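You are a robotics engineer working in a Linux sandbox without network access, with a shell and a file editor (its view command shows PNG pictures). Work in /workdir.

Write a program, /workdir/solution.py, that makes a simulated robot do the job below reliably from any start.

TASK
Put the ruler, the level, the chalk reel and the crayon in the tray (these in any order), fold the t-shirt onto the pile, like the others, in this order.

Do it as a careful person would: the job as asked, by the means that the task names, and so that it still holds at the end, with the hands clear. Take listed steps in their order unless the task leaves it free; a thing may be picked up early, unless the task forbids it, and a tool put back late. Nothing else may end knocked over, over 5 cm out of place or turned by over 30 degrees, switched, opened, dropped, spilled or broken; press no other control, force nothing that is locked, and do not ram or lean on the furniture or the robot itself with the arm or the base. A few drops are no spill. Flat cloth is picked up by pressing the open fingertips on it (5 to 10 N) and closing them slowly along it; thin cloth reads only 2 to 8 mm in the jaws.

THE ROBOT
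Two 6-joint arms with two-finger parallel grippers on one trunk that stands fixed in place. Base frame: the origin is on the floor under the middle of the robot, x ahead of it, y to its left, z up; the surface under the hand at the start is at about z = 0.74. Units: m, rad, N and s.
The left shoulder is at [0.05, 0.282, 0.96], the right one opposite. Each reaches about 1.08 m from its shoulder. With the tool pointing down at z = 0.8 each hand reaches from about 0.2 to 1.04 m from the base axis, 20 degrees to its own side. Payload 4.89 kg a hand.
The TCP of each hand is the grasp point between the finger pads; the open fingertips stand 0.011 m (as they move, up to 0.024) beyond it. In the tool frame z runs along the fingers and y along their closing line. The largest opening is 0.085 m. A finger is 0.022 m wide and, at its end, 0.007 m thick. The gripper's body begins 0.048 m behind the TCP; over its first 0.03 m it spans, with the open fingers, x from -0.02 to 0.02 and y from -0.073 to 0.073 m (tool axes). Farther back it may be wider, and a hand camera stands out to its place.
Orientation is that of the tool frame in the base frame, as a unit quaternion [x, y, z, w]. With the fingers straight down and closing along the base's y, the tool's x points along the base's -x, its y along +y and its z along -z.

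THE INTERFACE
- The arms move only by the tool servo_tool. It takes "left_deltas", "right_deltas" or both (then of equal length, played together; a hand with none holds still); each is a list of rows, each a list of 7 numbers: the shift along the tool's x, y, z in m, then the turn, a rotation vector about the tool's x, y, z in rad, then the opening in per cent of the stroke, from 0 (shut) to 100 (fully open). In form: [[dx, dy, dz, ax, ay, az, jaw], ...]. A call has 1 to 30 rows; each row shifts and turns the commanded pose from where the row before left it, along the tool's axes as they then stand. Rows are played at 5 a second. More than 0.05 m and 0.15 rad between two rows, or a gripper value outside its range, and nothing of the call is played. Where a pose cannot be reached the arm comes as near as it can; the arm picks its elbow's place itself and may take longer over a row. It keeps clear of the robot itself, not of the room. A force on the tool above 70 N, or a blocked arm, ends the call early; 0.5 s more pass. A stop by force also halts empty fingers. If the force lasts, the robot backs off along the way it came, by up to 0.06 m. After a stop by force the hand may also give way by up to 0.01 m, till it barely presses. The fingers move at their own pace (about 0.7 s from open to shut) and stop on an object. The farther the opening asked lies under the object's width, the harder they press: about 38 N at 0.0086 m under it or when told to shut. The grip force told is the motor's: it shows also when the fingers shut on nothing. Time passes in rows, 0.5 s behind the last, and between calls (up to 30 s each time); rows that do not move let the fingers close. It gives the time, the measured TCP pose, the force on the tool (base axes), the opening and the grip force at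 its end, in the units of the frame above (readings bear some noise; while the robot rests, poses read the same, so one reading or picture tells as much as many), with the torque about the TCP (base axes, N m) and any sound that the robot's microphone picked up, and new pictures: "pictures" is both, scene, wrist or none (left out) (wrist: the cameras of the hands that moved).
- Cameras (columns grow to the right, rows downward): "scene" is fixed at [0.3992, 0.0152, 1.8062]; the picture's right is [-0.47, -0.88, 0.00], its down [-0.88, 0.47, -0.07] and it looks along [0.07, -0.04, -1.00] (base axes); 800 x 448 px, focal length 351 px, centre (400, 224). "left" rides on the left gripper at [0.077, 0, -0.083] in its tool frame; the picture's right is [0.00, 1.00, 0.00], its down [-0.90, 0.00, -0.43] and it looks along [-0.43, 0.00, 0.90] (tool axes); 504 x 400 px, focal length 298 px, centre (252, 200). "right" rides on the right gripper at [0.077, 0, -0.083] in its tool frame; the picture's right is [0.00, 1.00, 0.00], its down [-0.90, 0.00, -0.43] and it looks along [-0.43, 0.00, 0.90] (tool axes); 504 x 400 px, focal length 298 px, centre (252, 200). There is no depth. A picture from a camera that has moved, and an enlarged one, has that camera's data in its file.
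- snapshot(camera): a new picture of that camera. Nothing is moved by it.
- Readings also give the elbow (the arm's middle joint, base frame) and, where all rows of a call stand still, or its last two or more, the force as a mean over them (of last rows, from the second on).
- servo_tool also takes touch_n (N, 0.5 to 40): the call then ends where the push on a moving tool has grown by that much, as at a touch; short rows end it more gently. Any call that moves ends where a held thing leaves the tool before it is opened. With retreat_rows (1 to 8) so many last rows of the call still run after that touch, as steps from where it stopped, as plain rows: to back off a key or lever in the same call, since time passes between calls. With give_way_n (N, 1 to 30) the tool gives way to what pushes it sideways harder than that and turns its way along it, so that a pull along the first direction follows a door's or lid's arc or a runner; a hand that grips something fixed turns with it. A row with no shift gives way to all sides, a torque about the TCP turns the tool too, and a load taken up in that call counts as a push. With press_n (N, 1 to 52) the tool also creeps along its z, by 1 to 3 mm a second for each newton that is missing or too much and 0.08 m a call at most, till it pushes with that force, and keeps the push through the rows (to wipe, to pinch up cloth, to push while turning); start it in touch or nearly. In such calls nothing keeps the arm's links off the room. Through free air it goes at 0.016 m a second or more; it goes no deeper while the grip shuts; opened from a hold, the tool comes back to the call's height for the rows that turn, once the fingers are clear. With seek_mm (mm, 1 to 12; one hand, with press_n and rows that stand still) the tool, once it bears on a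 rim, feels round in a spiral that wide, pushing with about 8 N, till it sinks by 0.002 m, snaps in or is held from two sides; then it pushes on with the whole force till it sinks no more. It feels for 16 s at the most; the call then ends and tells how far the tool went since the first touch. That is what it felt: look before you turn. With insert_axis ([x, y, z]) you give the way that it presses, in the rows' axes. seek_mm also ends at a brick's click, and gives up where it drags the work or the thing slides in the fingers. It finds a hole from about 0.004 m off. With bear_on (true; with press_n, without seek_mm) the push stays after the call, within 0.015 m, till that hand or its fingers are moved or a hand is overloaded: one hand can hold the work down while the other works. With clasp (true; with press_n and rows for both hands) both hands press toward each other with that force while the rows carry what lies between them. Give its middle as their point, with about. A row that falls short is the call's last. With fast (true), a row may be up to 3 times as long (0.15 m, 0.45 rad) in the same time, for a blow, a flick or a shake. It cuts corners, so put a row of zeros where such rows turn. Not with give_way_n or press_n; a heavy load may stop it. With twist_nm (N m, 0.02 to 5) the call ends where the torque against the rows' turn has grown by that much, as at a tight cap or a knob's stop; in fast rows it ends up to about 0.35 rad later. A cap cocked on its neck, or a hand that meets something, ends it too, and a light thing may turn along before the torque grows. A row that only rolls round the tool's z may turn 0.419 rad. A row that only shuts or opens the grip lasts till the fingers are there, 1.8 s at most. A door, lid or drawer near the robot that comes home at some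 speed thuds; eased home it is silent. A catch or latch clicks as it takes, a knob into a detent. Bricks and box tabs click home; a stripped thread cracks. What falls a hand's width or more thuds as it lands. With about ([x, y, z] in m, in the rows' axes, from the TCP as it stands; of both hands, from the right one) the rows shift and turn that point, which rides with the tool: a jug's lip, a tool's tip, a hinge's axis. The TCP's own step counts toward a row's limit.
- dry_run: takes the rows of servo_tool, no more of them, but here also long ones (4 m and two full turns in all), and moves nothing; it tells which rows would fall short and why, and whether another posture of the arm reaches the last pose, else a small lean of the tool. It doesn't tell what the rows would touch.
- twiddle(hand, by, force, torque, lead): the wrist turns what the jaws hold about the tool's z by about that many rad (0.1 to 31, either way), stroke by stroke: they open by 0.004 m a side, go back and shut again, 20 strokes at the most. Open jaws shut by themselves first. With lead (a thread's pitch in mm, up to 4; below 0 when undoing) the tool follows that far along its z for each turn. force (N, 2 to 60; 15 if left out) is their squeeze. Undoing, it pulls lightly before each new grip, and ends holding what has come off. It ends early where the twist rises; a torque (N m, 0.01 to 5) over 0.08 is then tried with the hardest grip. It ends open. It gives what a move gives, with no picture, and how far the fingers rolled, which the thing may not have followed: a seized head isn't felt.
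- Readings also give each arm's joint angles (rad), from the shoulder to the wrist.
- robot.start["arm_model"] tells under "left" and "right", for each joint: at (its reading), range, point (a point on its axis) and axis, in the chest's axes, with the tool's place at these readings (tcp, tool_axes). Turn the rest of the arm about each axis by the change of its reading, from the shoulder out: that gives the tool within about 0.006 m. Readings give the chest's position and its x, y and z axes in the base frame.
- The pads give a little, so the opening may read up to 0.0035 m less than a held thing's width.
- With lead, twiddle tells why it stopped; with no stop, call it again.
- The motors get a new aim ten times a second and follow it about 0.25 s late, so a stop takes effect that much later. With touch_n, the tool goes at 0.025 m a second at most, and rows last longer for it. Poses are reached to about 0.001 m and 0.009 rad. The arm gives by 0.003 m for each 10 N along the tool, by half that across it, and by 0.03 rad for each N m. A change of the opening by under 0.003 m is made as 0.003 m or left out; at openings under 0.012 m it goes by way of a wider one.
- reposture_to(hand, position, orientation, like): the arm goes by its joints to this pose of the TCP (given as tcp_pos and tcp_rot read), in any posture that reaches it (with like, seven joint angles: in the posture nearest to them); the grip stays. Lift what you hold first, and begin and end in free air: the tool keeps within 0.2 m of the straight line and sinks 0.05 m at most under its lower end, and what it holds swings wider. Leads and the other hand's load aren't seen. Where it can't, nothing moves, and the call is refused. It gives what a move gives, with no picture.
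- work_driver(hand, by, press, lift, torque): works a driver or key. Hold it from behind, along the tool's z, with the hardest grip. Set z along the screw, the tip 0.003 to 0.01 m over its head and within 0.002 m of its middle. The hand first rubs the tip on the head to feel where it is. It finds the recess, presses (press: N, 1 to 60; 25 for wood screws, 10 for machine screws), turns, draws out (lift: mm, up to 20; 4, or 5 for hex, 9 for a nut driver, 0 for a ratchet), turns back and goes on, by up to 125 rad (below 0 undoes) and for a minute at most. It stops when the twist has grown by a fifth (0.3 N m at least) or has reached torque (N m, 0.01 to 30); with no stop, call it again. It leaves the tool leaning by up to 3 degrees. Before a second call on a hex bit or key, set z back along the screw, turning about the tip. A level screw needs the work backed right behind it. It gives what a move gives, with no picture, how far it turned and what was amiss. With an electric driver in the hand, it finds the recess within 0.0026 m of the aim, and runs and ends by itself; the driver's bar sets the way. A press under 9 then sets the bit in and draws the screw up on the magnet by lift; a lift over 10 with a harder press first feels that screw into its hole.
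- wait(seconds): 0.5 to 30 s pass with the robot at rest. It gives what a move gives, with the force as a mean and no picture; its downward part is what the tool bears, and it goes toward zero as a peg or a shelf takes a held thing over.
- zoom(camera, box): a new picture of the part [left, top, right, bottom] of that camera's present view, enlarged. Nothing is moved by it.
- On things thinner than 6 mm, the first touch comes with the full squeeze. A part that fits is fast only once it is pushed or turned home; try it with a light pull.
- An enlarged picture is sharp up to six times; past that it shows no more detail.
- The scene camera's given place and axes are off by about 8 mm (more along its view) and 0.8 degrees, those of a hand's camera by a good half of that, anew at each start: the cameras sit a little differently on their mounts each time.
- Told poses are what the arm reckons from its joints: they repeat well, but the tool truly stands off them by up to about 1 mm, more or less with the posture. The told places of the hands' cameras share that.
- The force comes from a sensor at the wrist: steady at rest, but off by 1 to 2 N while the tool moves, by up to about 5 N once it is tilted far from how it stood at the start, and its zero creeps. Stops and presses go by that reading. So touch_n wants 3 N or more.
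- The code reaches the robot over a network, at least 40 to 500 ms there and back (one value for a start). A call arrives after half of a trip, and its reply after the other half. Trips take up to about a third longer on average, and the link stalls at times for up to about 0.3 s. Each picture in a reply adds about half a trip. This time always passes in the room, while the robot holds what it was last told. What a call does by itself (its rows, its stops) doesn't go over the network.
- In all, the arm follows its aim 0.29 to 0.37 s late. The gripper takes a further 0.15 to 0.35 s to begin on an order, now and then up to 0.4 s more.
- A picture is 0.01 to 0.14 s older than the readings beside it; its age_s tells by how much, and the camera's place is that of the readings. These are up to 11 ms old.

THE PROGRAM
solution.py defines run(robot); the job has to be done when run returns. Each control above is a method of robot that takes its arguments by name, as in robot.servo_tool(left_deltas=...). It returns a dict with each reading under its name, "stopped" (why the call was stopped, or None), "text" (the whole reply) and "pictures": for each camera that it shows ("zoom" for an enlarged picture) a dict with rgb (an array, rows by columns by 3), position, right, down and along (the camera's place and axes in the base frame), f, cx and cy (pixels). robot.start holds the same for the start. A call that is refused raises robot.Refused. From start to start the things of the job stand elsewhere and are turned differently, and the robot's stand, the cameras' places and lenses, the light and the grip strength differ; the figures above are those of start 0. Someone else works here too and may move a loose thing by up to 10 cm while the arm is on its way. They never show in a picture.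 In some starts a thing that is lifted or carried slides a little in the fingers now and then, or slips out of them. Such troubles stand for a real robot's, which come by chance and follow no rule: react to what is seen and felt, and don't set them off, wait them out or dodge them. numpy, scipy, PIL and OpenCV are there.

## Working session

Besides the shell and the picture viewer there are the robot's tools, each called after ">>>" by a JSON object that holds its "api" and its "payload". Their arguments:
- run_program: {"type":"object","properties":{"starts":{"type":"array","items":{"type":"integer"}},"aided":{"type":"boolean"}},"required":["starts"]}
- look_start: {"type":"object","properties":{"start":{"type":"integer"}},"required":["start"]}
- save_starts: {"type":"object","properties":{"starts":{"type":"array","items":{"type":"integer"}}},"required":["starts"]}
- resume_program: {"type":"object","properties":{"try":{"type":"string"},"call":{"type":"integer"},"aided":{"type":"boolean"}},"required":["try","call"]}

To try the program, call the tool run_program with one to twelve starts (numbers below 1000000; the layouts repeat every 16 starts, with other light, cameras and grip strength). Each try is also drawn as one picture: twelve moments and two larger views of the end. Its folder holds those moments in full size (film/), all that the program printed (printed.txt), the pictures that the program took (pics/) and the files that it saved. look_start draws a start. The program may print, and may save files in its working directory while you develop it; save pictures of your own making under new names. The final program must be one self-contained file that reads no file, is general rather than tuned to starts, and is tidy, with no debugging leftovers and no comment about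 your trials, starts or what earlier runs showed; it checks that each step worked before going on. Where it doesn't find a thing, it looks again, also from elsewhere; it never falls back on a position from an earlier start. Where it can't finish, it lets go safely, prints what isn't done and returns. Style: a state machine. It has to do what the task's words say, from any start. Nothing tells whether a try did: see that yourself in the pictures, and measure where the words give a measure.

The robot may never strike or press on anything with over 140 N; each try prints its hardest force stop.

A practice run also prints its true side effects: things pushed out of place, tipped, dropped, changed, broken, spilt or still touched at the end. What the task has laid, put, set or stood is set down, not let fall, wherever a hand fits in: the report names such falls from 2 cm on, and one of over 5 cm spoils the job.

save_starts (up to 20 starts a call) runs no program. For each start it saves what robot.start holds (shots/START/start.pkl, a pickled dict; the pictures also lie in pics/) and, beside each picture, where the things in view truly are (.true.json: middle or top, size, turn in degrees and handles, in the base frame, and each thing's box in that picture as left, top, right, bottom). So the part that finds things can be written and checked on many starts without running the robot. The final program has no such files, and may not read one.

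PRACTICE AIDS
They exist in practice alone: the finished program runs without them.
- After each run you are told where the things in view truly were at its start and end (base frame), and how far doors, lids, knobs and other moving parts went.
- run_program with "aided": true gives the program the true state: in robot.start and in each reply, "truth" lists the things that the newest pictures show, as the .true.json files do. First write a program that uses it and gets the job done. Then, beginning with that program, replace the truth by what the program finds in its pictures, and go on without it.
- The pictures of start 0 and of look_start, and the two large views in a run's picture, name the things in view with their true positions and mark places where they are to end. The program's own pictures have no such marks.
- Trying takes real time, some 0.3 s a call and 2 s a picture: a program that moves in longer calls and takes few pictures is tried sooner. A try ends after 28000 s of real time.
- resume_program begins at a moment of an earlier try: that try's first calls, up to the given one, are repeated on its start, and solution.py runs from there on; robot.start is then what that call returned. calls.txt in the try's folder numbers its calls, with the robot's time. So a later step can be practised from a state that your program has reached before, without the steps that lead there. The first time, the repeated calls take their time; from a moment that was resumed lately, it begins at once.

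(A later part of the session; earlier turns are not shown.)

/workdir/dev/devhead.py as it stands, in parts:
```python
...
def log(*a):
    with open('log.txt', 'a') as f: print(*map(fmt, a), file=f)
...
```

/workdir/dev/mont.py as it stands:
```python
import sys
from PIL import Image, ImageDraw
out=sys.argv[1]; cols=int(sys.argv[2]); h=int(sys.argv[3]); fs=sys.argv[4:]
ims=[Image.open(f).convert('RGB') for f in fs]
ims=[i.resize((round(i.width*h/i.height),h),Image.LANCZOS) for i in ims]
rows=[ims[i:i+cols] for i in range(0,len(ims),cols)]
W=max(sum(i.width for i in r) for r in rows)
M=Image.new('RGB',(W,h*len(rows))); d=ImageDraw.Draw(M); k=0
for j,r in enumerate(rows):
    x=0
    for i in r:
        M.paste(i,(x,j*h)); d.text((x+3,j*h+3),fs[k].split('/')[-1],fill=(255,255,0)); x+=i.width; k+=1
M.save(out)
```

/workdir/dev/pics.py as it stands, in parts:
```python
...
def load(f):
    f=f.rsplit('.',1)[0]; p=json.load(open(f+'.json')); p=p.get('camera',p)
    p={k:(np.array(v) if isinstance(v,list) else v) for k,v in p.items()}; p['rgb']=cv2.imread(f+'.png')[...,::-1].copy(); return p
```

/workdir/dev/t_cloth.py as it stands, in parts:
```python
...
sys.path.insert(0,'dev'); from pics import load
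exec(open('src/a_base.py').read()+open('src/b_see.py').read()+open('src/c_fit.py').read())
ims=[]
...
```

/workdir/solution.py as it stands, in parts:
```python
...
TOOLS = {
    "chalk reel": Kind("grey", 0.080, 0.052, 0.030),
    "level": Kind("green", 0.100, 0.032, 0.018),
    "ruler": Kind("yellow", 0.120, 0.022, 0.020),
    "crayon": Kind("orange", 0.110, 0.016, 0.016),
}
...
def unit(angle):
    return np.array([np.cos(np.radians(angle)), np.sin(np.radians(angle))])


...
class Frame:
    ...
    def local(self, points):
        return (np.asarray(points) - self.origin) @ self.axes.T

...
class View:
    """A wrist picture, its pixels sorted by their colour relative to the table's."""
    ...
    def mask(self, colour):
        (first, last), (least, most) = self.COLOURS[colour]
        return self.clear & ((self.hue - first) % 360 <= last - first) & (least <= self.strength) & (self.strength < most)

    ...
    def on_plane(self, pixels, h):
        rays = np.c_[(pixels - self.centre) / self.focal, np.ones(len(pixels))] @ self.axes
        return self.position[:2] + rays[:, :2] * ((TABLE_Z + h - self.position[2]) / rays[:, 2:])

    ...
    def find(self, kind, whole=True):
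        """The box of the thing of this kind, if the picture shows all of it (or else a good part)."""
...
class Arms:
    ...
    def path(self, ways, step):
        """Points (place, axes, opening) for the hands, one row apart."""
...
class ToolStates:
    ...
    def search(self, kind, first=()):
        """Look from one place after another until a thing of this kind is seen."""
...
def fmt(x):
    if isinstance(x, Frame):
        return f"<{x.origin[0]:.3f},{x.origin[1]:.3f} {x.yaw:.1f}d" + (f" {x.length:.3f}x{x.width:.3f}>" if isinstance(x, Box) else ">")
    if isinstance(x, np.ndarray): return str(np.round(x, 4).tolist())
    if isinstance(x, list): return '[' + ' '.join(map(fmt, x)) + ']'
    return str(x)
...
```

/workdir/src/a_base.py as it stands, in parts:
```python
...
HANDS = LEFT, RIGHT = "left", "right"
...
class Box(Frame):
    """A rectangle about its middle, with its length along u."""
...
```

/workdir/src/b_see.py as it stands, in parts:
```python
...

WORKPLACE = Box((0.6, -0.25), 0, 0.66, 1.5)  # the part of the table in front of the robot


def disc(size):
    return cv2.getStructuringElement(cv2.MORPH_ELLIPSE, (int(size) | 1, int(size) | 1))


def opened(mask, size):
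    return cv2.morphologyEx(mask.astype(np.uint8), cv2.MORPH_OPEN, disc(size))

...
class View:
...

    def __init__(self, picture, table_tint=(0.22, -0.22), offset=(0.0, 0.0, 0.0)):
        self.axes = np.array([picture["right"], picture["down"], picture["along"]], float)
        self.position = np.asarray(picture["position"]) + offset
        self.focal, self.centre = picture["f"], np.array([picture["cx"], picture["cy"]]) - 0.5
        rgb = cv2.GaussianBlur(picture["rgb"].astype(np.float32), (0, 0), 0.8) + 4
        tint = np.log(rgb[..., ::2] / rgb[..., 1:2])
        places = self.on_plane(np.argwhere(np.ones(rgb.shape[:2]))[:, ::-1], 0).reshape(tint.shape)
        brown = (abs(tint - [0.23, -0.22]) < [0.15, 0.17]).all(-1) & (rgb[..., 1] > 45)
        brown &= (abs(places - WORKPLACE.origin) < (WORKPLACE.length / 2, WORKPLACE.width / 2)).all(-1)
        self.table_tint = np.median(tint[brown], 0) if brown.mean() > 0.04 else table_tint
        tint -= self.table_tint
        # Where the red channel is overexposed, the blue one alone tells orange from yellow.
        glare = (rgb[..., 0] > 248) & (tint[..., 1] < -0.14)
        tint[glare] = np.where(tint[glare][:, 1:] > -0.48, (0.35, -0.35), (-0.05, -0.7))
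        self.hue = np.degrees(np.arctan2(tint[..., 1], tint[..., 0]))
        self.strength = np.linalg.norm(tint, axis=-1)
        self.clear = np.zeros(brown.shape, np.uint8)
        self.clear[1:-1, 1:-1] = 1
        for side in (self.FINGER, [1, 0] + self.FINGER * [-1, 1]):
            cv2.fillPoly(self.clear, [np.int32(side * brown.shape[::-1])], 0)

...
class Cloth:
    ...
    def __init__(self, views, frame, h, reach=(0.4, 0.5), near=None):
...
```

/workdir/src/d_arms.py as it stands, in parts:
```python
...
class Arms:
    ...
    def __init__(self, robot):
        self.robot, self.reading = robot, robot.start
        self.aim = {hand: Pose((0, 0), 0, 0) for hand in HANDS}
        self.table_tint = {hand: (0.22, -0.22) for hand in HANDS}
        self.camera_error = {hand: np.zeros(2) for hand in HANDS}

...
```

```bash
cd /workdir && cat dev/t_gain.py; echo ------; cat dev/t_find.py; echo ------; cat /tmp/dbg.py; echo -----; cat dev/devhead.py; echo ----; cat dev/build.py; ls dev runs | head -120
```

```text
"""Re-expose run pictures to extreme light and see that the detections stay the same."""
import sys,glob,json,re,numpy as np,collections
sys.path[:0]=['/workdir','/workdir/dev']
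import solution as m; from pics import load
import cv2
TARGETS={'same':None,'107':(188,153,116),'134':(192,155,125),'124':(184,135,98),'114':(168,146,129),'149':(95,80,71),'141':(150,109,79),'xx':(205,165,128)}
R=collections.defaultdict(lambda:[0,0,0]); bad=[]
for d in sys.argv[1:]:
    fs=sorted(glob.glob(d+'/pics/*_left.png'))[1:]
    for f in fs[:12]:
        p=load(f); v=m.View(p); tab=np.median(p['rgb'][v.mask('table')>0],0)+4
        if tab[1]>122: continue
        ref={k:v.find(kind) for k,kind in [*m.TOOLS.items(),('tray',m.TRAY)]}
        for name,t in TARGETS.items():
            if t is None: continue
            q=dict(p); q['rgb']=np.clip(p['rgb']*((np.array(t)-4)/(tab-4)),0,255).astype(np.uint8); w=m.View(q)
            for k,kind in [*m.TOOLS.items(),('tray',m.TRAY)]:
                b=w.find(kind); a=ref[k]
                if a and b and np.linalg.norm(a.origin-b.origin)<0.004 and abs(m.nearest_turn(a.yaw-b.yaw,0))<5: R[k,name][0]+=1
                elif a and not b: R[k,name][1]+=1; bad.append((k,name,'miss',f))
                elif a: R[k,name][2]+=1; bad.append((k,name,'off',f,m.fmt(a),m.fmt(b)))
                elif b: bad.append((k,name,'new',f,m.fmt(b)))
for k in [*m.TOOLS,'tray']: print(k,{n:R[k,n] for n in TARGETS if n!='same'})
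for b in bad[:25]: print(b)
------
import sys,glob,json,re,numpy as np,collections
sys.path[:0]=['/workdir','/workdir/dev']
import solution as m; from pics import load
R=collections.defaultdict(list)
for d in sys.argv[1:]:
    n=int(re.search(r'start(\d+)',d).group(1))%16; T={}
    for c in('scene','left','right'):
        for t in json.load(open(f'/workdir/shots/{n}/pics/000_{c}.true.json'))['things']:
            if 'centre' in t: T[t['name']]=t
    tray=m.Frame(T['tray']['centre'][:2],m.nearest_turn(T['tray']['yaw']+90,0))
    slot={'chalk reel':-0.052,'level':-0.004,'ruler':0.037,'crayon':0.07}
    for f in sorted(glob.glob(d+'/pics/*_left.png')):
        v=m.View(load(f))
        for k,kind in [*m.TOOLS.items(),('tray',m.TRAY)]:
            b=v.find(kind)
            if not b: continue
            ok=np.linalg.norm(b.origin-T[k]['centre'][:2])<0.025 or (k!='tray' and abs(tray.local(b.origin)[0]-slot[k])<0.018 and abs(tray.local(b.origin)[1])<0.05)
            R[k,bool(ok)].append((round(float(b.share),2),round(float(b.ground),2),f[5:-9].replace('/pics',''),m.fmt(b)))
for k in sorted(R):
    L=sorted(R[k]); print(k,len(L),'share',L[0][0],L[len(L)//2][0],L[-1][0],'ground min',min(x[1] for x in L))
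    for x in (L[:2] if k[1] else L[-4:]): print('     ',x)
------
import sys,glob; sys.path.insert(0,'/workdir/dev'); sys.path.insert(0,'/workdir')
import os; os.chdir('/tmp')
from pics import load
import numpy as np, cv2, solution as S
out=[]
for f,col in [(x,'red') for x in sorted(glob.glob('/workdir/runs/013_start27/pics/*left.png'))[-3:]]+[(x,'orange') for x in sorted(glob.glob('/workdir/runs/013_start29/pics/*left.png'))[-3:]]:
    p=load(f); v=S.View(p); print(f[-22:], 'tint',v.table_tint, 'tray',v.find(S.TRAY) and S.fmt(v.find(S.TRAY)), 'crayon', v.find(S.TOOLS['crayon']) and S.fmt(v.find(S.TOOLS['crayon'])))
    im=p['rgb'].copy(); im[v.mask(col)>0]=(255,0,255); im[v.mask('table')>0]//=2; out.append(im)
    if col=='orange':
        m=(v.strength>0.3)&(((v.hue+90)%360)<100); 
    
cv2.imwrite('/workdir/v/a.png',np.vstack([np.hstack(out[:3]),np.hstack(out[3:])])[...,::-1])
for (r,c) in ((76,233),(190,237),(130,226),(130,244)):
    print(p['rgb'][r,c], v.hue[r,c], v.strength[r,c])
-----
import os, re, time
T0 = time.time(); NCALL = [0]; TOOLS_ONLY = False
def startno():
    m = re.search(r'start(\d+)', os.getcwd()); return int(m.group(1)) if m else int(os.environ.get('STARTNO', 0))
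def fmt(x):
    if isinstance(x, Frame):
        return f"<{x.origin[0]:.3f},{x.origin[1]:.3f} {x.yaw:.1f}d" + (f" {x.length:.3f}x{x.width:.3f}>" if isinstance(x, Box) else ">")
    if isinstance(x, np.ndarray): return str(np.round(x, 4).tolist())
    if isinstance(x, list): return '[' + ' '.join(map(fmt, x)) + ']'
    return str(x)
def log(*a):
    with open('log.txt', 'a') as f: print(*map(fmt, a), file=f)
def log_call(arms, rows, options):
    r = arms.reading; NCALL[0] += 1
    log(f"   [{NCALL[0]} {time.time()-T0:.0f}s t={r['time']}] n={len(next(iter(rows.values())))}", options or '', r['stopped'] or '',
        *[f"{h[0]}:{np.round(arms.pose(h).xy,3).tolist()} h={arms.pose(h).h:.3f} ln={np.round(arms.pose(h).lean).astype(int).tolist()} F={r[h+'_force']} o={r[h+'_opening']} g={r[h+'_grip_force']}" for h in rows],
        *[l for l in r['text'].split('\n') if 'sound' in l.lower()])
----
import sys,glob
src=''.join(open(f).read() for f in sorted(glob.glob('/workdir/src/*.py')))
if len(sys.argv)>1 and sys.argv[1]=='final':
    src=''.join(l for l in src.splitlines(True) if not l.rstrip().endswith('#dev'))
else:
    src+='\n\n'+open('/workdir/dev/devhead.py').read()+(open(sys.argv[1]).read() if len(sys.argv)>1 else '')
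open('/workdir/solution.py','w').write(src)
dev:
build.py
col.py
col2.py
devhead.py
e1.py
e2.py
e3.py
e4.py
e5.py
e6.py
fake.py
fake2.py
ff.sh
k5.py
kin.py
last.py
lib0.py
lib1.py
mkdry.py
mont.py
packet.py
pics.py
rect.py
t_cloth.py
t_find.py
t_gain.py
t_see.py
v1.py
v_dry.py
v_left.py
v_tools.py

runs:
002_start1
003_start1
004_start0
004_start1
004_start12
004_start15
005_start0
005_start11
005_start12
005_start15
005_start4
005_start8
006_start0
006_start11
006_start12
006_start15
006_start4
006_start8
007_start11
007_start2
007_start4
007_start9
008_start0
008_start1
008_start11
008_start12
008_start6
008_start7
009_start0
009_start11
009_start13
009_start14
009_start2
009_start7
010_start12
011_start0
011_start1
011_start11
011_start12
011_start13
011_start4
012_start0
012_start1
012_start11
012_start12
012_start13
012_start14
012_start15
012_start2
012_start4
012_start7
012_start8
012_start9
013_start16
013_start18
013_start19
013_start21
013_start22
013_start23
013_start24
013_start26
013_start27
013_start29
013_start30
013_start31
```

```bash
cd /workdir && cat > dev/t_cray.py <<'EOF'
import sys,glob,json,re,numpy as np
sys.path[:0]=['/workdir','/workdir/dev']
import solution as m; from pics import load
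import cv2
rows=[]
for d in sys.argv[1:]:
    n=int(re.search(r'start(\d+)',d).group(1))%16; T={}
    for c in('scene','left','right'):
        for t in json.load(open(f'/workdir/shots/{n}/pics/000_{c}.true.json'))['things']:
            if 'centre' in t: T[t['name']]=t
    c=np.array(T['crayon']['centre'])
    best=None
    for f in sorted(glob.glob(d+'/pics/*_left.png'))[1:8]:
        p=load(f); v=m.View(p); s=(c-v.position)@v.axes.T; px=v.centre+v.focal*s[:2]/s[2]
        if 50<px[0]<450 and 50<px[1]<280: best=(f,p,v,px); break
    if not best: continue
    f,p,v,px=best; x,y=px.astype(int)
    tab=np.median(p['rgb'][v.mask('table')>0],0)+4
    row=[]
    for t in (None,(188,153,116)):
        q=dict(p)
        if t: q['rgb']=np.clip(p['rgb']*((np.array(t)-4)/(tab-4)),0,255).astype(np.uint8)
        w=m.View(q); im=q['rgb'].copy(); im2=im.copy(); im2[w.mask('orange')>0]=(255,0,255); im2[w.mask('yellow')>0]=(0,255,255)
        for i in (im,im2): row.append(cv2.resize(i[y-48:y+48,x-48:x+48],None,fx=3,fy=3,interpolation=cv2.INTER_NEAREST))
        a=m.unit(T['crayon']['yaw'])
        out=[]
        for s_ in (-0.04,-0.02,0,0.02,0.04):
            s=(c+np.r_[a*s_,0.004]-v.position)@v.axes.T; pp=(v.centre+v.focal*s[:2]/s[2]).round().astype(int)
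            out.append(q['rgb'][pp[1],pp[0]].tolist())
        print(d[-9:],tab,t,out)
    rows.append(np.hstack(row))
cv2.imwrite('v/a.png',np.vstack(rows)[...,::-1])
EOF
python3 dev/t_cray.py runs/012_start0 runs/013_start16 runs/013_start29 runs/013_start21; python3 -c "
import json
for t in json.load(open('/workdir/shots/0/pics/000_scene.true.json'))['things']: print(t)"
```

```text
12_start0 [133. 102.  81.] None [[255, 236, 214], [255, 238, 222], [246, 216, 201], [244, 211, 195], [235, 117, 54]]
12_start0 [133. 102.  81.] (188, 153, 116) [[255, 255, 255], [255, 255, 255], [255, 255, 255], [255, 255, 255], [255, 177, 78]]
3_start16 [142. 110.  84.] None [[185, 158, 138], [177, 115, 98], [175, 128, 109], [255, 237, 212], [248, 126, 56]]
3_start16 [142. 110.  84.] (188, 153, 116) [[246, 222, 193], [236, 161, 137], [233, 179, 152], [255, 255, 255], [255, 177, 78]]
3_start29 [176. 134. 105.] None [[249, 163, 107], [239, 185, 175], [255, 242, 232], [255, 243, 233], [255, 154, 87]]
3_start29 [176. 134. 105.] (188, 153, 116) [[255, 186, 118], [255, 212, 194], [255, 255, 255], [255, 255, 255], [255, 176, 96]]
3_start21 [142. 114.  89.] None [[151, 89, 58], [150, 91, 61], [170, 106, 74], [197, 134, 103], [126, 71, 39]]
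3_start21 [142. 114.  89.] (188, 153, 116) [[201, 120, 76], [200, 123, 80], [226, 143, 97], [255, 181, 135], [168, 96, 51]]
{'name': 'ruler', 'centre': [0.542, 0.306, 0.748], 'size': [0.12, 0.016, 0.024], 'yaw': -35.0, 'tilt': 90, 'foot_top_z': [0.74, 0.756], 'box': [283, 233, 299, 274]}
{'name': 'tray', 'top': [0.662, 0.126, 0.744], 'size': [0.158, 0.188], 'yaw': 89.0}
{'name': 'level', 'centre': [0.49, 0.175, 0.749], 'size': [0.1, 0.032, 0.018], 'yaw': 1.0, 'tilt': 0, 'foot_top_z': [0.74, 0.758], 'box': [326, 232, 350, 266]}
{'name': 'chalk reel', 'centre': [0.414, 0.048, 0.755], 'size': [0.08, 0.052, 0.03], 'yaw': -6.0, 'tilt': 0, 'foot_top_z': [0.74, 0.77], 'box': [375, 238, 394, 265]}
{'name': 'crayon', 'centre': [0.479, -0.02, 0.748], 'size': [0.11, 0.016, 0.016], 'yaw': 0.0, 'tilt': 0, 'foot_top_z': [0.74, 0.756], 'box': [386, 205, 407, 239]}
{'name': 'blue t-shirt', 'centre': [0.735, -0.319, 0.742], 'corners': [[0.355, -0.09, 0.742], [0.381, -0.587, 0.742], [0.927, -0.682, 0.742], [0.888, 0.061, 0.742]], 'top_z': 0.747, 'own_corners': [[0.355, -0.09, 0.742], [0.381, -0.587, 0.742], [0.936, -0.671, 0.741], [0.898, 0.052, 0.742]], 'lies_open': 1.0, 'neck': [1.048, -0.303, 0.742], 'box': [312, 3, 573, 247]}
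{'name': 'tray', 'centre': [0.662, 0.126, 0.76], 'size': [0.17, 0.2, 0.04], 'yaw': -91.0, 'tilt': 0, 'foot_top_z': [0.74, 0.78], 'box': [286, 149, 365, 232]}
```

View /workdir/v/a.png

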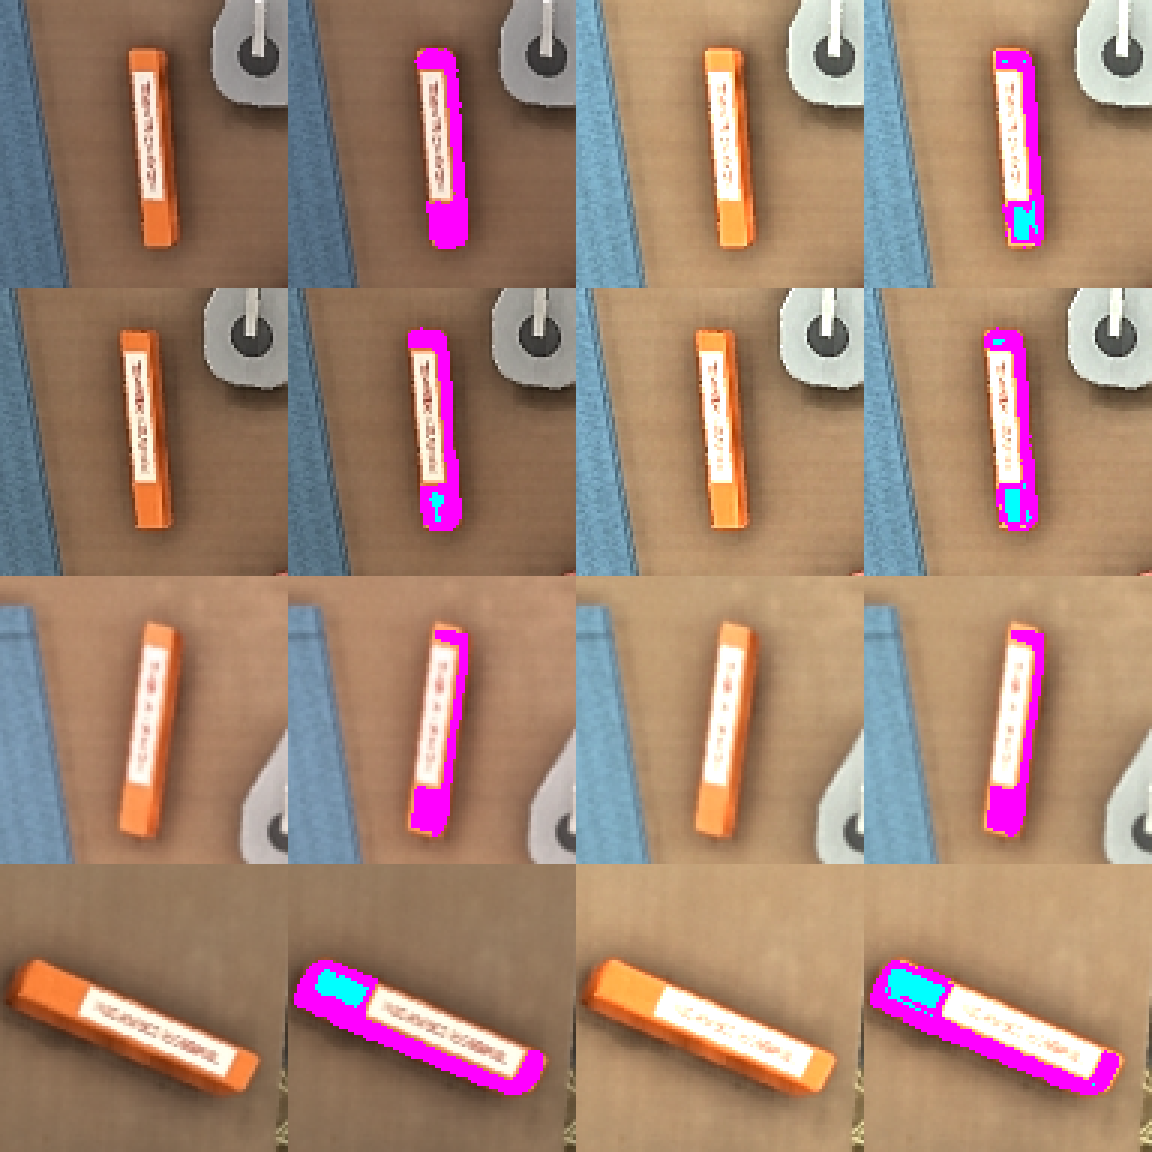

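```bash
cd /workdir && cat > /tmp/yl.py <<'EOF'
import sys,glob,json,re,numpy as np
sys.path[:0]=['/workdir','/workdir/dev']
import solution as m; from pics import load
import cv2
for d in sorted(glob.glob('/workdir/runs/013*')):
    Y=[];O=[];tabs=[]
    for f in sorted(glob.glob(d+'/pics/*_left.png'))[1:12]:
        p=load(f); v=m.View(p); rgb=p['rgb'].astype(float)
        tabs.append(np.median(rgb[v.mask('table')>0],0))
        for name,L in (('ruler',Y),('crayon',O)):
            b=v.find(m.TOOLS[name])
            if not b: continue
            pl=v.on_plane(np.argwhere(np.ones(rgb.shape[:2]))[:,::-1],0.012)
            ins=(abs(b.local(pl))<[b.length/2-0.003,b.width/2-0.003]).all(-1).reshape(rgb.shape[:2])
            px=rgb[ins]; px=px[(px[:,2]<0.7*px[:,1])]
            L.append(px)
    t=np.median(tabs,0)
    for name,L in (('ruler',Y),('crayon',O)):
        if L:
            px=np.vstack(L); hi=px[px[:,0]>np.percentile(px[:,0],60)]
            print(d[-7:],t,name,np.percentile(hi,[10,50,90],axis=0).astype(int).tolist(), 'sat',round((px[:,0]>248).mean(),2))
EOF
python3 /tmp/yl.py
```

```text
start16 [140. 108.  82.] ruler [[242, 197, 53], [248, 205, 60], [255, 217, 73]] sat 0.17
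start16 [140. 108.  82.] crayon [[243, 119, 49], [244, 125, 56], [247, 130, 61]] sat 0.01
start18 [141. 110.  88.] ruler [[231, 192, 36], [237, 199, 57], [254, 215, 74]] sat 0.08
start18 [141. 110.  88.] crayon [[249, 125, 56], [252, 128, 61], [255, 134, 69]] sat 0.37
start19 [128. 101.  77.] ruler [[224, 187, 23], [232, 200, 49], [246, 213, 111]] sat 0.02
start19 [128. 101.  77.] crayon [[230, 115, 48], [235, 122, 56], [251, 134, 65]] sat 0.05
start21 [140. 112.  86.] ruler [[244, 205, 18], [248, 210, 30], [255, 218, 56]] sat 0.19
start21 [140. 112.  86.] crayon [[227, 118, 51], [235, 123, 58], [249, 136, 72]] sat 0.04
start22 [133. 113.  94.] ruler [[227, 204, 77], [235, 213, 87], [250, 229, 117]] sat 0.05
start22 [133. 113.  94.] crayon [[234, 133, 68], [238, 138, 73], [241, 145, 80]] sat 0.0
start23 [151. 121.  95.] ruler [[229, 200, 50], [232, 205, 60], [240, 227, 144]] sat 0.0
start23 [151. 121.  95.] crayon [[248, 167, 97], [250, 238, 145], [255, 243, 167]] sat 0.29
start24 [139. 109.  83.] ruler [[233, 196, 55], [237, 201, 66], [243, 210, 82]] sat 0.01
start24 [139. 109.  83.] crayon [[236, 120, 54], [238, 130, 65], [242, 136, 71]] sat 0.0
start26 [149. 121.  92.] ruler [[251, 221, 48], [255, 228, 70], [255, 239, 137]] sat 0.46
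start26 [149. 121.  92.] crayon [[251, 145, 71], [255, 149, 75], [255, 154, 83]] sat 0.42
start27 [141. 102.  78.] ruler [[247, 193, 62], [251, 197, 71], [255, 204, 87]] sat 0.3
start27 [141. 102.  78.] crayon [[219, 99, 41], [238, 121, 61], [255, 133, 74]] sat 0.15Traceback (most recent call last):
  File "/tmp/yl.py", line 21, in <module>
    print(d[-7:],t,name,np.percentile(hi,[10,50,90],axis=0).astype(int).tolist(), 'sat',round((px[:,0]>248).mean(),2))
                        ~~~~~~~~~~~~~^^^^^^^^^^^^^^^^^^^^^^
    return _quantile_unchecked(
        a, q, axis, out, overwrite_input, method, keepdims, weights)
    return _ureduce(a,
                    func=_quantile_ureduce_func,
    ...<5 lines>...
                    overwrite_input=overwrite_input,
                    method=method)
    r = func(a, **kwargs)
    result = _quantile(arr,
                       quantiles=q,
    ...<2 lines>...
                       out=out,
                       weights=wgt)
    slices_having_nans = np.isnan(arr[-1, ...])
                                  ~~~^^^^^^^^^
IndexError: index -1 is out of bounds for axis 0 with size 0
```

```bash
cd /workdir && python3 - <<'EOF'
import re
p='src/b_see.py'; s=open(p).read()
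old=s[s.index("    def __init__(self, picture, table_tint"):s.index("        self.hue = np.degrees")]
new='''    def __init__(self, picture, table_colour=TABLE_COLOUR, offset=(0.0, 0.0, 0.0)):
        self.axes = np.array([picture["right"], picture["down"], picture["along"]], float)
        self.position = np.asarray(picture["position"]) + offset
        self.focal, self.centre = picture["f"], np.array([picture["cx"], picture["cy"]]) - 0.5
        rgb = cv2.GaussianBlur(picture["rgb"].astype(np.float32), (0, 0), 0.8) + 4
        tint = tint_of(rgb)
        places = self.on_plane(np.argwhere(np.ones(rgb.shape[:2]))[:, ::-1], 0).reshape(tint.shape)
        brown = (abs(tint - tint_of(TABLE_COLOUR)) < [0.15, 0.17]).all(-1) & (rgb[..., 1] > 45)
        brown &= (abs(places - WORKPLACE.origin) < (WORKPLACE.length / 2, WORKPLACE.width / 2)).all(-1)
        self.table_colour = table_colour
        if brown.mean() > 0.04:
            red, blue = np.exp(np.median(tint[brown], 0))
            self.table_colour = np.median(rgb[brown, 1]) * np.array([red, 1, blue])
        tint -= tint_of(self.table_colour)
        # Where the red channel is overexposed, the green one tells orange from yellow.
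        glare, light = rgb[..., 0] > 248, rgb[..., 1] > 1.5 * self.table_colour[1]
        tint[glare & ~light & (tint[..., 1] < -0.14)] = 0.35, -0.35
        tint[glare & light & (tint[..., 1] < -0.3)] = -0.05, -0.7
'''
s=s.replace(old,new)
s=s.replace('''WORKPLACE = Box((0.6, -0.25), 0, 0.66, 1.5)  # the part of the table in front of the robot

''','''WORKPLACE = Box((0.6, -0.25), 0, 0.66, 1.5)  # the part of the table in front of the robot
TABLE_COLOUR = np.array([150.0, 119.0, 95.5])  # in white light


def tint_of(rgb):
    """Red and blue as against green, which is the same in light and shade."""
    return np.log(rgb[..., ::2] / rgb[..., 1:2])

''')
open(p,'w').write(s)
p='src/d_arms.py'; s=open(p).read()
s=s.replace("self.table_tint = {hand: (0.22, -0.22) for hand in HANDS}","self.table_colour = dict.fromkeys(HANDS, TABLE_COLOUR)")
s=s.replace("table_tint","table_colour")
open(p,'w').write(s)
EOF
grep -n table_tint -r dev/*.py src; python3 dev/build.py; time python3 dev/t_gain.py runs/012_start0 runs/013_start16 runs/013_start21 runs/013_start23 runs/013_start27 runs/013_start22 runs/012_start7
```

```text
chalk reel {'107': [50, 0, 0], '134': [50, 0, 0], '124': [50, 0, 0], '114': [50, 0, 0], '149': [50, 0, 0], '141': [50, 0, 0], 'xx': [50, 0, 0]}
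level {'107': [40, 0, 0], '134': [40, 0, 0], '124': [40, 0, 0], '114': [40, 0, 0], '149': [40, 0, 0], '141': [40, 0, 0], 'xx': [36, 3, 1]}
ruler {'107': [27, 1, 0], '134': [27, 1, 0], '124': [27, 1, 0], '114': [27, 1, 0], '149': [27, 1, 0], '141': [28, 0, 0], 'xx': [26, 2, 0]}
crayon {'107': [24, 0, 0], '134': [24, 0, 0], '124': [24, 0, 0], '114': [24, 0, 0], '149': [24, 0, 0], '141': [24, 0, 0], 'xx': [24, 0, 0]}
tray {'107': [42, 0, 0], '134': [42, 0, 0], '124': [42, 0, 0], '114': [42, 0, 0], '149': [42, 0, 0], '141': [42, 0, 0], 'xx': [42, 0, 0]}
('level', 'xx', 'miss', 'runs/012_start0/pics/005_left.png')
('level', 'xx', 'miss', 'runs/013_start16/pics/005_left.png')
('ruler', '107', 'miss', 'runs/013_start21/pics/002_left.png')
('ruler', '134', 'miss', 'runs/013_start21/pics/002_left.png')
('ruler', '124', 'miss', 'runs/013_start21/pics/002_left.png')
('ruler', '114', 'miss', 'runs/013_start21/pics/002_left.png')
('ruler', '149', 'miss', 'runs/013_start21/pics/002_left.png')
('ruler', 'xx', 'miss', 'runs/013_start21/pics/002_left.png')
('ruler', '107', 'new', 'runs/013_start21/pics/008_left.png', '<0.364,0.294 3.2d 0.111x0.017>')
('ruler', '134', 'new', 'runs/013_start21/pics/008_left.png', '<0.364,0.294 3.2d 0.112x0.017>')
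('ruler', '124', 'new', 'runs/013_start21/pics/008_left.png', '<0.364,0.294 3.2d 0.111x0.017>')
('ruler', '114', 'new', 'runs/013_start21/pics/008_left.png', '<0.364,0.294 3.1d 0.111x0.017>')
('ruler', 'xx', 'new', 'runs/013_start21/pics/008_left.png', '<0.364,0.294 3.2d 0.112x0.017>')
('ruler', 'xx', 'miss', 'runs/013_start21/pics/042_left.png')
('level', 'xx', 'off', 'runs/013_start27/pics/007_left.png', '<0.285,0.078 10.0d 0.109x0.035>', '<0.286,0.073 15.9d 0.110x0.033>')
('level', '134', 'new', 'runs/013_start22/pics/007_left.png', '<0.365,0.345 -78.7d 0.085x0.037>')
('level', 'xx', 'miss', 'runs/012_start7/pics/004_left.png')
real	1m42.872s
user	2m29.718s
sys	0m4.987s
```

```bash
cd /workdir && python3 dev/t_find.py runs/013_start* 2>&1 | tail -40; python3 dev/mont.py v/a.png 3 400 runs/013_start21/pics/002_left.png runs/013_start21/pics/008_left.png runs/013_start22/pics/007_left.png runs/013_start27/pics/007_left.png runs/013_start16/pics/005_left.png runs/013_start21/pics/042_left.png
```

```text
('chalk reel', False) 36 share 0.96 0.98 0.98 ground min 0.62
      (0.98, 0.84, '013_start21/103', '<0.830,0.368 -88.5d 0.079x0.054>')
      (0.98, 0.84, '013_start26/107', '<0.830,0.323 -89.8d 0.079x0.055>')
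      (0.98, 0.84, '013_start26/166', '<0.830,0.323 89.4d 0.079x0.055>')
      (0.98, 0.85, '013_start21/148', '<0.830,0.368 -89.1d 0.078x0.054>')
('chalk reel', True) 152 share 0.96 0.98 0.99 ground min 0.5
      (0.96, 0.8, '013_start24/088', '<0.575,0.292 76.4d 0.077x0.051>')
      (0.97, 0.57, '013_start23/068', '<0.527,0.362 72.0d 0.077x0.056>')
('crayon', False) 37 share 0.29 0.4 0.54 ground min 0.55
      (0.5, 0.61, '013_start16/140', '<1.002,0.245 88.5d 0.110x0.020>')
      (0.52, 0.61, '013_start30/120', '<0.949,0.193 -89.7d 0.109x0.021>')
      (0.53, 0.62, '013_start16/115', '<1.002,0.243 -89.8d 0.110x0.024>')
      (0.54, 0.61, '013_start30/146', '<0.948,0.195 -89.7d 0.107x0.024>')
('crayon', True) 110 share 0.23 0.35 0.58 ground min 0.77
      (0.23, 0.79, '013_start18/096', '<0.578,0.082 -86.7d 0.110x0.020>')
      (0.23, 0.93, '013_start29/102', '<0.375,-0.031 -13.3d 0.105x0.012>')
('level', False) 37 share 0.68 0.91 0.96 ground min 0.39
      (0.96, 0.46, '013_start19/138', '<0.869,0.281 89.8d 0.101x0.040>')
      (0.96, 0.47, '013_start30/120', '<0.871,0.174 -89.8d 0.097x0.037>')
      (0.96, 0.48, '013_start18/148', '<0.877,0.223 -89.7d 0.100x0.040>')
      (0.96, 0.48, '013_start26/147', '<0.885,0.271 89.9d 0.100x0.038>')
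('level', True) 137 share 0.83 0.91 0.97 ground min 0.53
      (0.83, 0.94, '013_start26/007', '<0.341,0.325 -59.4d 0.104x0.036>')
      (0.83, 1.0, '013_start26/010', '<0.339,0.324 -58.7d 0.105x0.036>')
('ruler', False) 36 share 0.92 0.96 0.98 ground min 0.4
      (0.98, 0.7, '013_start31/144', '<0.919,0.259 88.3d 0.121x0.028>')
      (0.98, 0.72, '013_start19/098', '<0.915,0.303 88.9d 0.125x0.021>')
      (0.98, 0.81, '013_start22/109', '<0.912,0.342 89.3d 0.123x0.027>')
      (0.98, 0.81, '013_start30/151', '<0.918,0.186 88.2d 0.119x0.027>')
('ruler', True) 112 share 0.71 0.95 0.99 ground min 0.51
      (0.71, 0.76, '013_start23/002', '<0.334,0.374 -11.6d 0.098x0.028>')
      (0.71, 0.78, '013_start23/065', '<0.327,0.377 -14.0d 0.111x0.028>')
('tray', False) 30 share 0.54 0.63 0.65 ground min 0.82
      (0.64, 0.99, '013_start21/148', '<0.883,0.342 -0.2d 0.200x0.169>')
      (0.64, 0.99, '013_start24/100', '<0.883,0.348 0.2d 0.200x0.170>')
      (0.65, 1.0, '013_start16/100', '<0.924,0.244 -0.2d 0.206x0.174>')
      (0.65, 1.0, '013_start16/145', '<0.924,0.244 -0.1d 0.205x0.174>')
('tray', True) 126 share 0.62 0.78 0.99 ground min 0.82
      (0.62, 1.0, '013_start16/088', '<0.662,0.131 -1.3d 0.206x0.182>')
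      (0.63, 0.99, '013_start31/090', '<0.500,0.087 -4.2d 0.199x0.168>')
```

View /workdir/v/a.png

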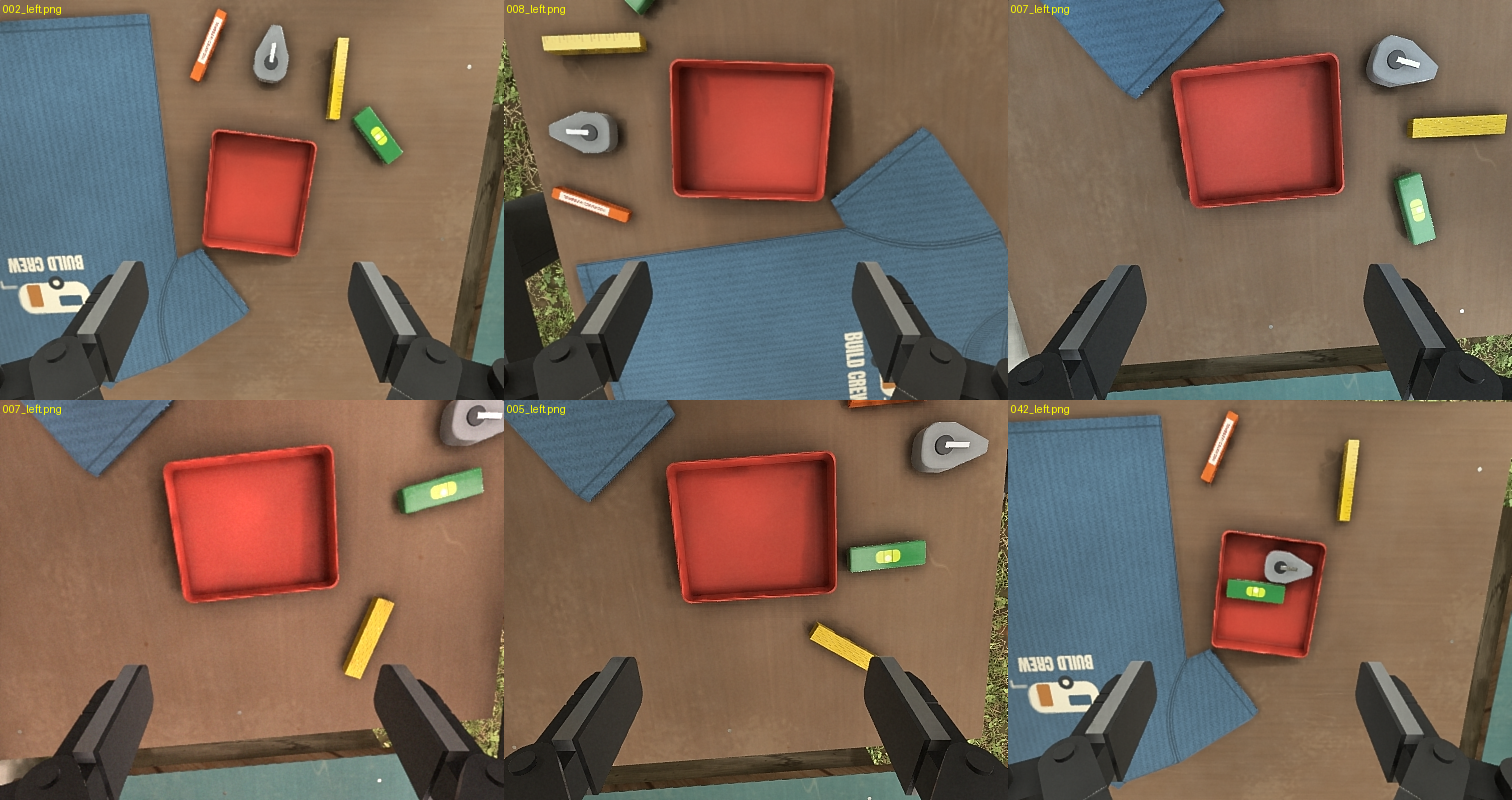

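```bash
cd /workdir && cat > /tmp/yl2.py <<'EOF'
import sys,glob,json,re,numpy as np
sys.path[:0]=['/workdir','/workdir/dev']
import solution as m; from pics import load
for f,pts in (('013_start21/pics/008_left.png',[(40,60),(40,90),(40,120),(48,90)]),('013_start22/pics/007_left.png',[(182,402),(235,412),(228,418),(190,408)]),('013_start27/pics/007_left.png',[(97,410),(80,470),(100,420)]),('013_start16/pics/005_left.png',[(152,355),(152,412),(160,360)])):
    p=load('/workdir/runs/'+f); v=m.View(p); print(f,v.table_colour.round())
    for r,c in pts: print('   ',p['rgb'][r,c],round(float(v.hue[r,c])),round(float(v.strength[r,c]),2))
EOF
python3 /tmp/yl2.py
```

```text
013_start21/pics/008_left.png [127. 102.  79.]
    [238 218 135] -121 0.25
    [241 224 138] -123 0.26
    [244 226 137] -122 0.27
    [209 186 105] -106 0.35
013_start22/pics/007_left.png [131. 112.  94.]
    [126 186 147] -175 0.54
    [148 205 169] -179 0.47
    [150 205 171] 180 0.46
    [138 196 161] -178 0.49
013_start27/pics/007_left.png [152. 112.  87.]
    [140 187 132] -171 0.61
    [139 187 132] -171 0.61
    [153 196 144] -175 0.55
013_start16/pics/005_left.png [134. 105.  80.]
    [140 182 135] -178 0.51
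    [ 79 154  86] -163 0.93
    [140 182 136] -178 0.51
```

```bash
cd /workdir && python3 - <<'EOF'
p='src/b_see.py'; s=open(p).read()
old=s[s.index("        # Where the red channel is overexposed"):s.index("        self.hue = np.degrees")]
new='''        # Where a sheen or overexposure bleaches them, orange and yellow are told by their brightness.
        light = rgb[..., 1] > 1.5 * self.table_colour[1]
        tint[~light & (rgb[..., 0] > 248) & (tint[..., 1] < -0.14)] = 0.35, -0.35
        tint[light & (tint[..., 0] > -0.2) & (tint[..., 1] < -0.17)] = -0.05, -0.7
'''
s=s.replace(old,new); open(p,'w').write(s)
EOF
python3 dev/build.py; cat > /tmp/yl3.py <<'EOF'
import sys,glob,json,re,numpy as np,cv2
sys.path[:0]=['/workdir','/workdir/dev']
import solution as m; from pics import load
rows=[]
for f,(r,c),col in (('013_start21/pics/008_left.png',(60,90),'yellow'),('013_start22/pics/007_left.png',(208,408),'green'),('013_start27/pics/007_left.png',(90,440),'green'),('013_start16/pics/005_left.png',(155,385),'green'),('013_start21/pics/002_left.png',(80,340),'yellow')):
    p=load('/workdir/runs/'+f); v=m.View(p); tab=v.table_colour; col_=[]
    for t in (None,(205,165,128)):
        q=dict(p)
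        if t: q['rgb']=np.clip(p['rgb']*((np.array(t)-4)/(tab-4)),0,255).astype(np.uint8)
        w=m.View(q); im=q['rgb'].copy(); im2=im.copy(); im2[w.mask(col)>0]=(255,0,255)
        b=w.find(m.TOOLS['ruler' if col=='yellow' else 'level']); print(f,t,b and m.fmt(b))
        for i in (im,im2): col_.append(cv2.resize(i[r-60:r+60,c-60:c+60],None,fx=2,fy=2,interpolation=cv2.INTER_NEAREST))
    rows.append(np.vstack(col_))
cv2.imwrite('/workdir/v/a.png',np.hstack(rows)[...,::-1])
EOF
python3 /tmp/yl3.py
```

```text
013_start21/pics/008_left.png None <0.355,0.302 -3.1d 0.128x0.024>
013_start21/pics/008_left.png (205, 165, 128) <0.364,0.294 3.2d 0.112x0.017>
013_start22/pics/007_left.png None None
013_start22/pics/007_left.png (205, 165, 128) None
013_start27/pics/007_left.png None <0.285,0.078 10.0d 0.109x0.035>
013_start27/pics/007_left.png (205, 165, 128) <0.286,0.074 15.1d 0.110x0.033>
013_start16/pics/005_left.png None <0.486,0.176 1.1d 0.105x0.035>
013_start16/pics/005_left.png (205, 165, 128) None
013_start21/pics/002_left.png None <0.362,0.307 -2.0d 0.124x0.026>
013_start21/pics/002_left.png (205, 165, 128) None
```

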